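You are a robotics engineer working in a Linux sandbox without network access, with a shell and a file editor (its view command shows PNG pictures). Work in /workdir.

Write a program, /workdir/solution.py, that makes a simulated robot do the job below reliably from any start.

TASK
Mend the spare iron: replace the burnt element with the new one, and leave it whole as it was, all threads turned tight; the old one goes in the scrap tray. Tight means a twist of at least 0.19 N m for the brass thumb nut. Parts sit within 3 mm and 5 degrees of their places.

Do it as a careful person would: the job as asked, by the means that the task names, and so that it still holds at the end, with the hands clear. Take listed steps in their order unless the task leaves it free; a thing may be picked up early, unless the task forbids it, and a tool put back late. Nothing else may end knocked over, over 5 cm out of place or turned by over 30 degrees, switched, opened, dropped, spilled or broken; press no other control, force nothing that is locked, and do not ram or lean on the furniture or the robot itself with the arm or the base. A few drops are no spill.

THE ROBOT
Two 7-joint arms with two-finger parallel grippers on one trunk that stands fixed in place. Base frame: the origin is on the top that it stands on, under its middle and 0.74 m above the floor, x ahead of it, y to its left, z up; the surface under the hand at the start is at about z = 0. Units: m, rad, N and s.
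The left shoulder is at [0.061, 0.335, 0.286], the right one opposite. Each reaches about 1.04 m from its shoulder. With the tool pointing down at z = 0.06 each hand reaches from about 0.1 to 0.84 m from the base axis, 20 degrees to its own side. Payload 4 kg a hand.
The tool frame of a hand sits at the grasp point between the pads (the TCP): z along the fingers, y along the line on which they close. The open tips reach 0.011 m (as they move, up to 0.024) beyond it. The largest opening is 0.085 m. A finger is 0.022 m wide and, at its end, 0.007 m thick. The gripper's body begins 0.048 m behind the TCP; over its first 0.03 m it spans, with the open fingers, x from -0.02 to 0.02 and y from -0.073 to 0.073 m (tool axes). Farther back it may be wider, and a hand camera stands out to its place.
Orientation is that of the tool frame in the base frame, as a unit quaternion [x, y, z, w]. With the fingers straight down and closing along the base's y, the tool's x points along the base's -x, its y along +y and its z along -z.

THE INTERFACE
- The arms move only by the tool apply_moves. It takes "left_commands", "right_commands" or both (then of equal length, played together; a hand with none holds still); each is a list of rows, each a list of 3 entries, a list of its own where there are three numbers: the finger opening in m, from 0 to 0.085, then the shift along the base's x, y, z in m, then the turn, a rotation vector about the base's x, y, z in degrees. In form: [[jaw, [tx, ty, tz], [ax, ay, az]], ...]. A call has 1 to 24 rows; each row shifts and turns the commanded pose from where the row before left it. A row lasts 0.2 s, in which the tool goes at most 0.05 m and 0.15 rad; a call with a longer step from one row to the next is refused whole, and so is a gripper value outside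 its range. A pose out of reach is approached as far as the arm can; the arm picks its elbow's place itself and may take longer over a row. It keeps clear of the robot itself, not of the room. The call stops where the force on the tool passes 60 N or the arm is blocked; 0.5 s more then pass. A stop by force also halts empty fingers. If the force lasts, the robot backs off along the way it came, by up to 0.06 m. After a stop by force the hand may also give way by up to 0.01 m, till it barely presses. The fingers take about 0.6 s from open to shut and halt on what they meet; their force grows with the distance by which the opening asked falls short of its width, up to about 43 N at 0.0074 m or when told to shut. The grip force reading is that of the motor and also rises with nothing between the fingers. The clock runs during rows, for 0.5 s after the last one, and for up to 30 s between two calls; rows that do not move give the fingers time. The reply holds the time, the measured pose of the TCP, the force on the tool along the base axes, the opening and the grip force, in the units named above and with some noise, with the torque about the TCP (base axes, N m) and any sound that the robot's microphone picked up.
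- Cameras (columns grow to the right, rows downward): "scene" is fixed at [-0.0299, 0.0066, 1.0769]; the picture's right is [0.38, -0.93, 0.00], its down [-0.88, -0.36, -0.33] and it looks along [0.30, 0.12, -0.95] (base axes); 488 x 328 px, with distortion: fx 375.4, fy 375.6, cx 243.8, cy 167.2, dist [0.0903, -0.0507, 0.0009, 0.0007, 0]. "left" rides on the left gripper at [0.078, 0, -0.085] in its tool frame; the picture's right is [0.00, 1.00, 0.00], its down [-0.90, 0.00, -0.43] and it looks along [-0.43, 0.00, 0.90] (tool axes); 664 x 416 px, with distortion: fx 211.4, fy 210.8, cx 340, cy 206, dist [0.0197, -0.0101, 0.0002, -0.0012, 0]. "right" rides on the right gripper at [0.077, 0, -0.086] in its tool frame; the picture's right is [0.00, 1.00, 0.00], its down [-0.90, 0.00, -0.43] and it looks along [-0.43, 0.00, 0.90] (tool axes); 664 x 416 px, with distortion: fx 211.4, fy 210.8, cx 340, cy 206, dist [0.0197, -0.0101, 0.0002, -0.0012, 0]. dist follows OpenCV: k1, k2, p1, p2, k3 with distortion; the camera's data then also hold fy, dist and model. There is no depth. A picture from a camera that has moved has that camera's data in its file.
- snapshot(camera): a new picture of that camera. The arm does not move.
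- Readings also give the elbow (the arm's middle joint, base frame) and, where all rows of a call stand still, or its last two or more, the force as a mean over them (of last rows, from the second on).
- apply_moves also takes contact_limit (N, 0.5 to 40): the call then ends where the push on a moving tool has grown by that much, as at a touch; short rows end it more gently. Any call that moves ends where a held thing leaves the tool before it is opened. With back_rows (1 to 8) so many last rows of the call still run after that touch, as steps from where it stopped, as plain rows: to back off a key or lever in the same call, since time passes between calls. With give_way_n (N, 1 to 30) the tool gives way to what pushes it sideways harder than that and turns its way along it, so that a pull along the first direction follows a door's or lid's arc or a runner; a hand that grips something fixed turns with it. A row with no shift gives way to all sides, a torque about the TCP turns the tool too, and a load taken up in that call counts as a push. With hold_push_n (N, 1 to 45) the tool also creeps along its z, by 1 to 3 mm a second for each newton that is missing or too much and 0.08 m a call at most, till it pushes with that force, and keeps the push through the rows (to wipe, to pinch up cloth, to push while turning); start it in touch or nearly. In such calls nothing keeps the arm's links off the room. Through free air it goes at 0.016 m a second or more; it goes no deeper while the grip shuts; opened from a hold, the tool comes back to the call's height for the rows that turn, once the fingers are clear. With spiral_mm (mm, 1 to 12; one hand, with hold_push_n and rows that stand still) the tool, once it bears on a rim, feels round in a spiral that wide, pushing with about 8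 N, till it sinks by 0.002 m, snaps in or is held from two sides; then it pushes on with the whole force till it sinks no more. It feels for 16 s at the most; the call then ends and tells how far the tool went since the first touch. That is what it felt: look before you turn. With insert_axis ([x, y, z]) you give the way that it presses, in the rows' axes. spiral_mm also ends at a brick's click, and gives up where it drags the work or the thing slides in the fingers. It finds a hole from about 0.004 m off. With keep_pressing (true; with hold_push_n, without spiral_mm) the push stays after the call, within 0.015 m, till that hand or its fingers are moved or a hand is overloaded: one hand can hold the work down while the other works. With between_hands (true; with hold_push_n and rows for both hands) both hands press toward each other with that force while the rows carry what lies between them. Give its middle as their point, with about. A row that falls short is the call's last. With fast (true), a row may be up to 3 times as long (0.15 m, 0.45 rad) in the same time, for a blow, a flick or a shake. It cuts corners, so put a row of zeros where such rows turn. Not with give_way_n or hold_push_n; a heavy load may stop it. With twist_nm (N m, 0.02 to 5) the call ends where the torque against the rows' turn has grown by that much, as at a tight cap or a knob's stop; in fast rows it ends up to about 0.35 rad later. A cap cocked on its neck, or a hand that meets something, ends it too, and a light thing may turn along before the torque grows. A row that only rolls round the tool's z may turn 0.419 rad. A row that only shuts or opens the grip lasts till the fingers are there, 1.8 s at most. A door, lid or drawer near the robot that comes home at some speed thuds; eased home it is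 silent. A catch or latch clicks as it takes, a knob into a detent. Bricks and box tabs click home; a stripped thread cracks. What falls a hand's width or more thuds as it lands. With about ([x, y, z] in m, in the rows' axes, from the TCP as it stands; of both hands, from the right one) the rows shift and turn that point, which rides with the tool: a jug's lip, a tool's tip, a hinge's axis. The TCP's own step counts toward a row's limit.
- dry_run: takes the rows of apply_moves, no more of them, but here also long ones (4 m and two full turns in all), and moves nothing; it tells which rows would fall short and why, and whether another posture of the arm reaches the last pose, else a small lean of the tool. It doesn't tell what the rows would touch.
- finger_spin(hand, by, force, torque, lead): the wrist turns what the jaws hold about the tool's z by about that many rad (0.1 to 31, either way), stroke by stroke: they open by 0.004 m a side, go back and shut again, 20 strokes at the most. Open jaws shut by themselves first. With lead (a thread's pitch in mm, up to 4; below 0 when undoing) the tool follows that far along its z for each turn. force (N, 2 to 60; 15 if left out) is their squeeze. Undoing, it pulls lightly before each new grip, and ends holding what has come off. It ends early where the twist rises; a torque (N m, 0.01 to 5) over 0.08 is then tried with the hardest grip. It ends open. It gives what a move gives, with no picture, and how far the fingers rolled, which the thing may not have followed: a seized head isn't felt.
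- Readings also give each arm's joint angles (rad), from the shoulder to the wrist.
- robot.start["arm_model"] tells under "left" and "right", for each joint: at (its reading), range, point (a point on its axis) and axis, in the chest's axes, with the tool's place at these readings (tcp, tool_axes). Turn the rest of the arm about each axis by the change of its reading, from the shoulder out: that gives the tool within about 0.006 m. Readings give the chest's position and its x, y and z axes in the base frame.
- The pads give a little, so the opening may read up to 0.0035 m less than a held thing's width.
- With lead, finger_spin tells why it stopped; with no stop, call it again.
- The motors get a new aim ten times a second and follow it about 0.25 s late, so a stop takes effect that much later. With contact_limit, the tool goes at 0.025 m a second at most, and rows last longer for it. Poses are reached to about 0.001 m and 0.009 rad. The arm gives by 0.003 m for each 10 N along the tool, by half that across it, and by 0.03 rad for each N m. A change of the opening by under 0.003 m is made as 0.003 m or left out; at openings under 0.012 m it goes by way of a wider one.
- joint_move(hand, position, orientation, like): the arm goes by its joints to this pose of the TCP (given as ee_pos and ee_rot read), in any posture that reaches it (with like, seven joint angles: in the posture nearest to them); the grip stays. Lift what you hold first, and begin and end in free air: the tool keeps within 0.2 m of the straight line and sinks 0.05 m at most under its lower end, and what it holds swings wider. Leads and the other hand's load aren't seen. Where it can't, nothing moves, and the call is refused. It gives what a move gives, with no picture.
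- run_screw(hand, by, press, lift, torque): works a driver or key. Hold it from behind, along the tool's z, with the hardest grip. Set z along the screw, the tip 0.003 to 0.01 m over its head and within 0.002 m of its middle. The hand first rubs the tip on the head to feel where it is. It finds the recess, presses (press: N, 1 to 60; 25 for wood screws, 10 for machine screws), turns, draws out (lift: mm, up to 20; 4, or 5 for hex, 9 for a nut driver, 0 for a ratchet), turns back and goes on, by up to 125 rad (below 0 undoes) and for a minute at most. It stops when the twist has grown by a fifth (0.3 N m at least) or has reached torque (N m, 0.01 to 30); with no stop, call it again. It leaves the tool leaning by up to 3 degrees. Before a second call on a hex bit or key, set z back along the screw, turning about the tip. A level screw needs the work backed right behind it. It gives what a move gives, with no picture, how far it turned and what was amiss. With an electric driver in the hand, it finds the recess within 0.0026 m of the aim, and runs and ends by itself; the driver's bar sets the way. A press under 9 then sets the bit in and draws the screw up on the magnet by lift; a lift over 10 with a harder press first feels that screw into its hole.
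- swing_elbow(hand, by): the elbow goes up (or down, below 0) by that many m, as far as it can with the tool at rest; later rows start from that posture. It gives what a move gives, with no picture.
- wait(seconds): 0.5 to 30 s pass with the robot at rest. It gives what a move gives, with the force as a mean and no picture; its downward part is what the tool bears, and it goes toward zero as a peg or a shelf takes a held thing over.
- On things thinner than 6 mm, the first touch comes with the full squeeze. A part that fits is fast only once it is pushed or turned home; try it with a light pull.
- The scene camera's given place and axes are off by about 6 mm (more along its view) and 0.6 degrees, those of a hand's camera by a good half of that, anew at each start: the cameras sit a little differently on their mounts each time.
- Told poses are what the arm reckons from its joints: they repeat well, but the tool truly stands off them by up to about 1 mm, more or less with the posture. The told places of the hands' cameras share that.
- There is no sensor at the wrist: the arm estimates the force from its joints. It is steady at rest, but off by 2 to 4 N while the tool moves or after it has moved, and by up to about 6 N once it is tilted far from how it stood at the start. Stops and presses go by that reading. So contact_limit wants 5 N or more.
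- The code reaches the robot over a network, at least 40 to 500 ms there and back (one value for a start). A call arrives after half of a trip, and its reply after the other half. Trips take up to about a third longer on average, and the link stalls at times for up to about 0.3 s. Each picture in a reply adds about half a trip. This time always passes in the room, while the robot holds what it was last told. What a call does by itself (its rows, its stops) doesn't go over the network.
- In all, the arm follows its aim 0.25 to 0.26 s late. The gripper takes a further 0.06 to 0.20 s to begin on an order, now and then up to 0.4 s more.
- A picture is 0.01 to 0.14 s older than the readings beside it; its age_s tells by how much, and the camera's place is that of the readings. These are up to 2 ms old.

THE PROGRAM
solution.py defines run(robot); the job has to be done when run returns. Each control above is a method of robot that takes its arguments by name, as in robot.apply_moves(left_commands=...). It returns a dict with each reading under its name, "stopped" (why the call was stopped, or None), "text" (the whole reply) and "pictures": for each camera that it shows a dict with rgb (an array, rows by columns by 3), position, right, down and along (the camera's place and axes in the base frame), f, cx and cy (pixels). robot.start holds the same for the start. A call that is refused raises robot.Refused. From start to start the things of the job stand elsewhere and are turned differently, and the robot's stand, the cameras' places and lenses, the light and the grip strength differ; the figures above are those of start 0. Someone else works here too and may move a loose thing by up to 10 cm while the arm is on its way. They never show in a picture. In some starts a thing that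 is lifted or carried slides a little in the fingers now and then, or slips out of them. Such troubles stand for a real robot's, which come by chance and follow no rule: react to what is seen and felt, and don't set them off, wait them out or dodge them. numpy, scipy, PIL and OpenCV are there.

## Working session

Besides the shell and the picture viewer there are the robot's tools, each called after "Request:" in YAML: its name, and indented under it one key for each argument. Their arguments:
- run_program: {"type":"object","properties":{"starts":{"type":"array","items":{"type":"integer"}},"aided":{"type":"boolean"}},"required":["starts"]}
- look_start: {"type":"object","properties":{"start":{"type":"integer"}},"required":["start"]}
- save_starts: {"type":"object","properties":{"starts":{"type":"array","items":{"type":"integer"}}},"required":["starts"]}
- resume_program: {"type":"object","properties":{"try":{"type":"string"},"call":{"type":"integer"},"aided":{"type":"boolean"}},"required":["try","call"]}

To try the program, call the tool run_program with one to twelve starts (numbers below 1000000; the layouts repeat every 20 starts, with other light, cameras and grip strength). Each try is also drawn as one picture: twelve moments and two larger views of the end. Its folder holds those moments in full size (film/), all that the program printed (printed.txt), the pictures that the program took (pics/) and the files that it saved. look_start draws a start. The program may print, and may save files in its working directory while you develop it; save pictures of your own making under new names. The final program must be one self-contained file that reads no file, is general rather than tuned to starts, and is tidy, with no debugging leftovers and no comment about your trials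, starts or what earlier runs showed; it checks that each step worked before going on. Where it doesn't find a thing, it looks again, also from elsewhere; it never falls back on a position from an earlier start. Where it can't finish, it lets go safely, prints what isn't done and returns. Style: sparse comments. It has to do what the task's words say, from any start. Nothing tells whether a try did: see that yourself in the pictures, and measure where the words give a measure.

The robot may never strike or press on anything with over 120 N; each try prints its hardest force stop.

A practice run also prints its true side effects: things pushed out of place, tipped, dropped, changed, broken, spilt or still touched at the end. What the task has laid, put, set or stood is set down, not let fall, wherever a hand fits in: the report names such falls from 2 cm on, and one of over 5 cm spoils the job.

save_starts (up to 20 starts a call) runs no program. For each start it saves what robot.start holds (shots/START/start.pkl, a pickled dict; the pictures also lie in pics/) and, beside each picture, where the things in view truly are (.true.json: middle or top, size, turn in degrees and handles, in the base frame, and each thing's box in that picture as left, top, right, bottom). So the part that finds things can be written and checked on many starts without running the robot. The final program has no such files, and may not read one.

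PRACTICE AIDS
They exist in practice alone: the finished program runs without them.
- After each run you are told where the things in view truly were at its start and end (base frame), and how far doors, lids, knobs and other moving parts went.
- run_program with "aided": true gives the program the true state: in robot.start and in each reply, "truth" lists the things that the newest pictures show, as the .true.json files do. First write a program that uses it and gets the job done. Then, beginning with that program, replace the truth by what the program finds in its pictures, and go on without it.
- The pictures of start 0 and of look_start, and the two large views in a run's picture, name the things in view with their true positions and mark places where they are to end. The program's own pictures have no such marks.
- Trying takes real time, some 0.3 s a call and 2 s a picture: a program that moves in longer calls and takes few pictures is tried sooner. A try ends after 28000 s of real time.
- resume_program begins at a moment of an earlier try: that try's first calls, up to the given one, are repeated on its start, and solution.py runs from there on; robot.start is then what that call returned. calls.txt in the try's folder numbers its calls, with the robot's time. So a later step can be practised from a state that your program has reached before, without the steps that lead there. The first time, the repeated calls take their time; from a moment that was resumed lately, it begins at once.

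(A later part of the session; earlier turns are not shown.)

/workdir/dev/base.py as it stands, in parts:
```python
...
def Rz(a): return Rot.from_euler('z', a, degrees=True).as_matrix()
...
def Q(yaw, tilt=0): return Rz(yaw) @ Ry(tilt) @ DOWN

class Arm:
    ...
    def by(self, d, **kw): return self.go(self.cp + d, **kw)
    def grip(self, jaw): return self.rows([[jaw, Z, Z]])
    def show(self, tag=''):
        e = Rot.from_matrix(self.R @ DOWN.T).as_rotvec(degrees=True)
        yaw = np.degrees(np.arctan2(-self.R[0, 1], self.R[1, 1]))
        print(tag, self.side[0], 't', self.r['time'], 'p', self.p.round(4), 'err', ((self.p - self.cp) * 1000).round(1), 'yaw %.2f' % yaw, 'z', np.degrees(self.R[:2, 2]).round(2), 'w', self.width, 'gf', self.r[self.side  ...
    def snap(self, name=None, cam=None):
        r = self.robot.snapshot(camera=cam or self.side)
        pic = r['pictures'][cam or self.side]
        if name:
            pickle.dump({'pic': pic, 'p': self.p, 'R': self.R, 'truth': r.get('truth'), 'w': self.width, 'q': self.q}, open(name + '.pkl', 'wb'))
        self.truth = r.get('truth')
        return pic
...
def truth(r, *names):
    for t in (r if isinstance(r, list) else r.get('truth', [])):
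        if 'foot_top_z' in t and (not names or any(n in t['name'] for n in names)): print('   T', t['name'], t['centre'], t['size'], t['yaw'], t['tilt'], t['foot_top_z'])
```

View /workdir/v/a.png

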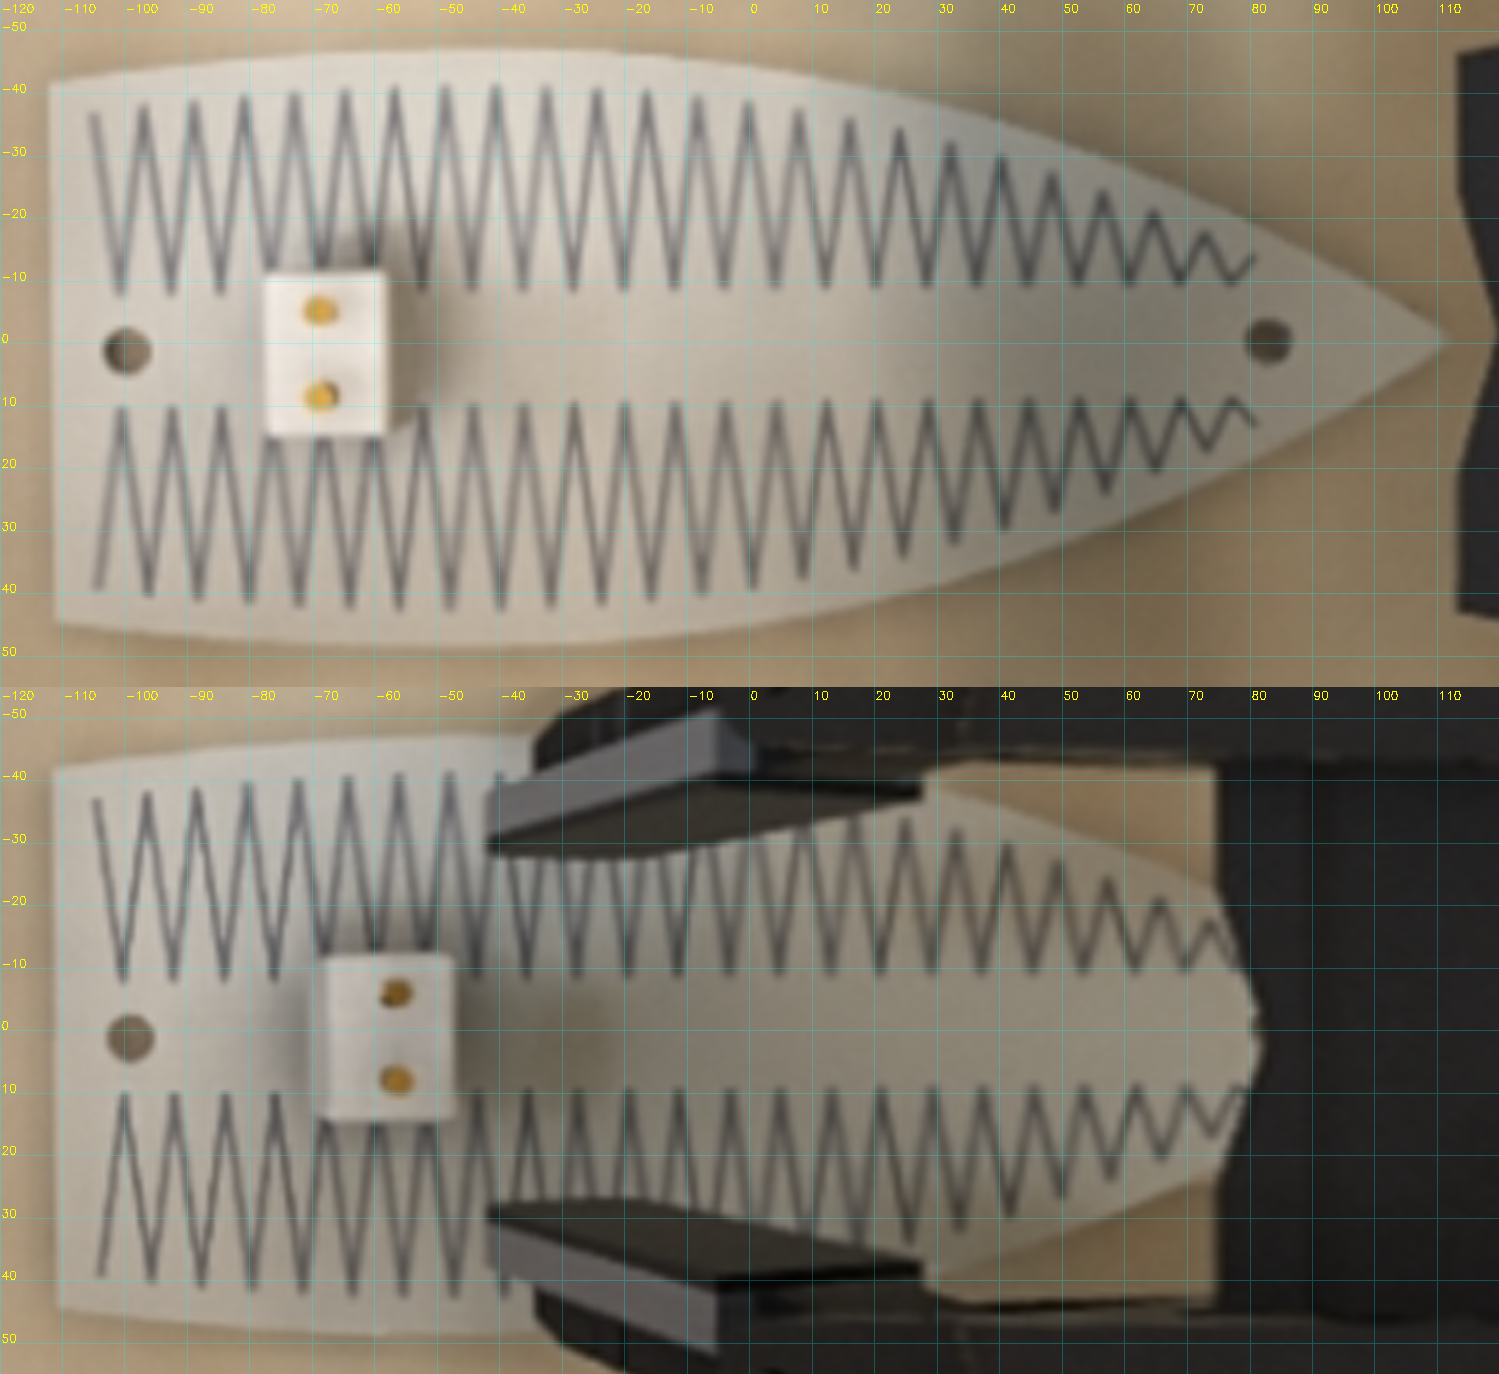

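```bash
cd /workdir; cat >> dev/base.py <<'EOF'

SH = {'left': np.array([0.06, 0.33, 0.286]), 'right': np.array([0.06, -0.33, 0.286])}
def wrist(side, p, R): return np.array(p) - 0.3095 * R[:, 2] - SH[side]
def yaw_of(R): return np.degrees(np.arctan2(-R[0, 1], R[1, 1]))
def twist(side, p, R):
    w = wrist(side, p, R)
    return (yaw_of(R) - np.degrees(np.arctan2(w[1], w[0]))) % 360 - 180
def travel(A, p, R, jaw=None, step=0.04, **kw):
    p = np.array(p, float)
    if jaw is not None: A.jaw = jaw
    az = lambda p, R: np.degrees(np.arctan2(*wrist(A.side, p, R)[1::-1]))
    now = twist(A.side, A.cp, A.cR)
    guess = np.degrees(A.q[6]) * (1 if A.side == 'right' else -1)
    now += 360 * round((guess - now) / 360)
    dy = twist(A.side, p, R) - now + az(p, R) - az(A.cp, A.cR)
    sw = Rot.from_matrix(Rz(-dy) @ R @ A.cR.T).as_rotvec()
    n = int(max(1, np.ceil(np.linalg.norm(p - A.cp) / step), np.ceil(np.hypot(np.radians(dy), np.linalg.norm(sw)) / 0.14)))
    Rs = [Rz(dy * k / n) @ Rot.from_rotvec(sw * k / n).as_matrix() @ A.cR for k in range(n + 1)]
    ps = np.round((p - A.cp) * np.arange(n + 1)[:, None] / n, 4)
    rows = [[A.jaw, (ps[k + 1] - ps[k]).round(4).tolist(), Rot.from_matrix(Rs[k + 1] @ Rs[k].T).as_rotvec(degrees=True).tolist()] for k in range(n)]
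    for i in range(0, n, 24):
        r = A.rows(rows[i:i + 24], **kw)
        if r['stopped']: break
    if np.linalg.norm(A.p - p) > 0.004:
        A.show('SHORT'); print([l for l in r['text'].split('\n') if not l.startswith(('left_', 'right_', 'chest', 'time'))]); A.cp, A.cR = A.p, A.R
    return r
def thing(lst, name):
    return [t for t in lst if name in t['name'] and 'foot_top_z' in t]
EOF
cat > dev/e6.py <<'EOF'
def run(robot):
    L, R = Arm(robot, 'left'), Arm(robot, 'right')
    T = robot.start['truth']
    mat = np.array(thing(T, 'mat')[0]['centre']); mat[2] = 0
    travel(L, [0.36, 0.40, 0.30], Q(-180, 10)); L.snap('L_park'); L.show()
    for k, (d, yaw, tilt) in enumerate([([0.0, -0.02, 0.17], -90, 0), ([0.05, 0, 0.19], -180, 25), ([0.0, 0.03, 0.17], -260, 0)]):
        travel(R, mat + d, Q(yaw, tilt)); R.snap('Rc%d' % k); R.show()
    travel(R, [0.36, -0.36, 0.28], Q(-180, 20)); R.snap('R_park'); R.show()
    for k, (d, yaw, tilt) in enumerate([([0.0, -0.02, 0.17], -90, 0), ([0.05, 0, 0.19], -180, 25), ([0.0, 0.03, 0.17], -270, 0)]):
        travel(L, mat + d, Q(yaw, tilt)); L.snap('Lc%d' % k); L.show()
    travel(L, [0.36, 0.40, 0.30], Q(-180, 10))
    for tries in range(3):
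        e = thing(R.truth, 'new el')[0]; truth([e])
        a = np.radians(e['yaw']); ax = np.array([np.cos(a), np.sin(a), 0])
        b = np.array(e['centre']) - 0.0635 * ax; b[2] = 0.004
        for tilt in (0, 5, 10, 15, 20, 25, 30):
            O = Q(e['yaw'], tilt); p = b - 0.024 * O[:, 2] + [0, 0, 0.011 * np.sin(np.radians(tilt))]
            if np.linalg.norm(wrist('right', p, O)) > 0.255: break
        print('tilt', tilt, 'twist', twist('right', p, O))
        travel(R, p + [0, 0, 0.12], O, jaw=0.045); truth(R.r, 'new el')
        travel(R, p + [0, 0, 0.04], O); R.snap('e_pre%d' % tries); R.show(); truth(R.truth, 'new el')
        e2 = thing(R.truth, 'new el')[0]
        if np.linalg.norm(np.array(e2['centre']) - e['centre']) > 0.003: continue
        travel(R, p, O, contact_limit=8); R.show(); truth(R.r, 'new el')
        R.grip(0.0); R.show()
        break
    def log(tag):
        e = thing(R.r['truth'], 'new el')
        R.show(tag)
        if e: print('     rel', (R.R.T @ (np.array(e[0]['centre']) - R.p) * 1000).round(1), round(e[0]['yaw'] - yaw_of(R.R), 1), e[0]['tilt'], e[0]['centre'])
    log('gripped')
    travel(R, p + [0, 0, 0.02], O); log('lift')
    for k in range(4):
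        travel(R, p + [0.05, 0, 0.06], O); log('a')
        if R.width < 0.01: break
        travel(R, [mat[0] + 0.08, -0.33, 0.13], Q(-90, tilt)); log('b')
        if k == 0: R.snap('e_held')
        if R.width < 0.01: break
    R.snap('e_end')
    if R.width > 0.01:
        travel(R, p + [0, 0, 0.1], O); travel(R, p + [0, 0, 0.01], O); travel(R, p - [0, 0, 0.003], O, contact_limit=6); R.grip(0.045)
    R.by([0, 0, 0.08])
EOF
cat dev/base.py dev/e6.py > solution.py
```

```text
(no output)
```

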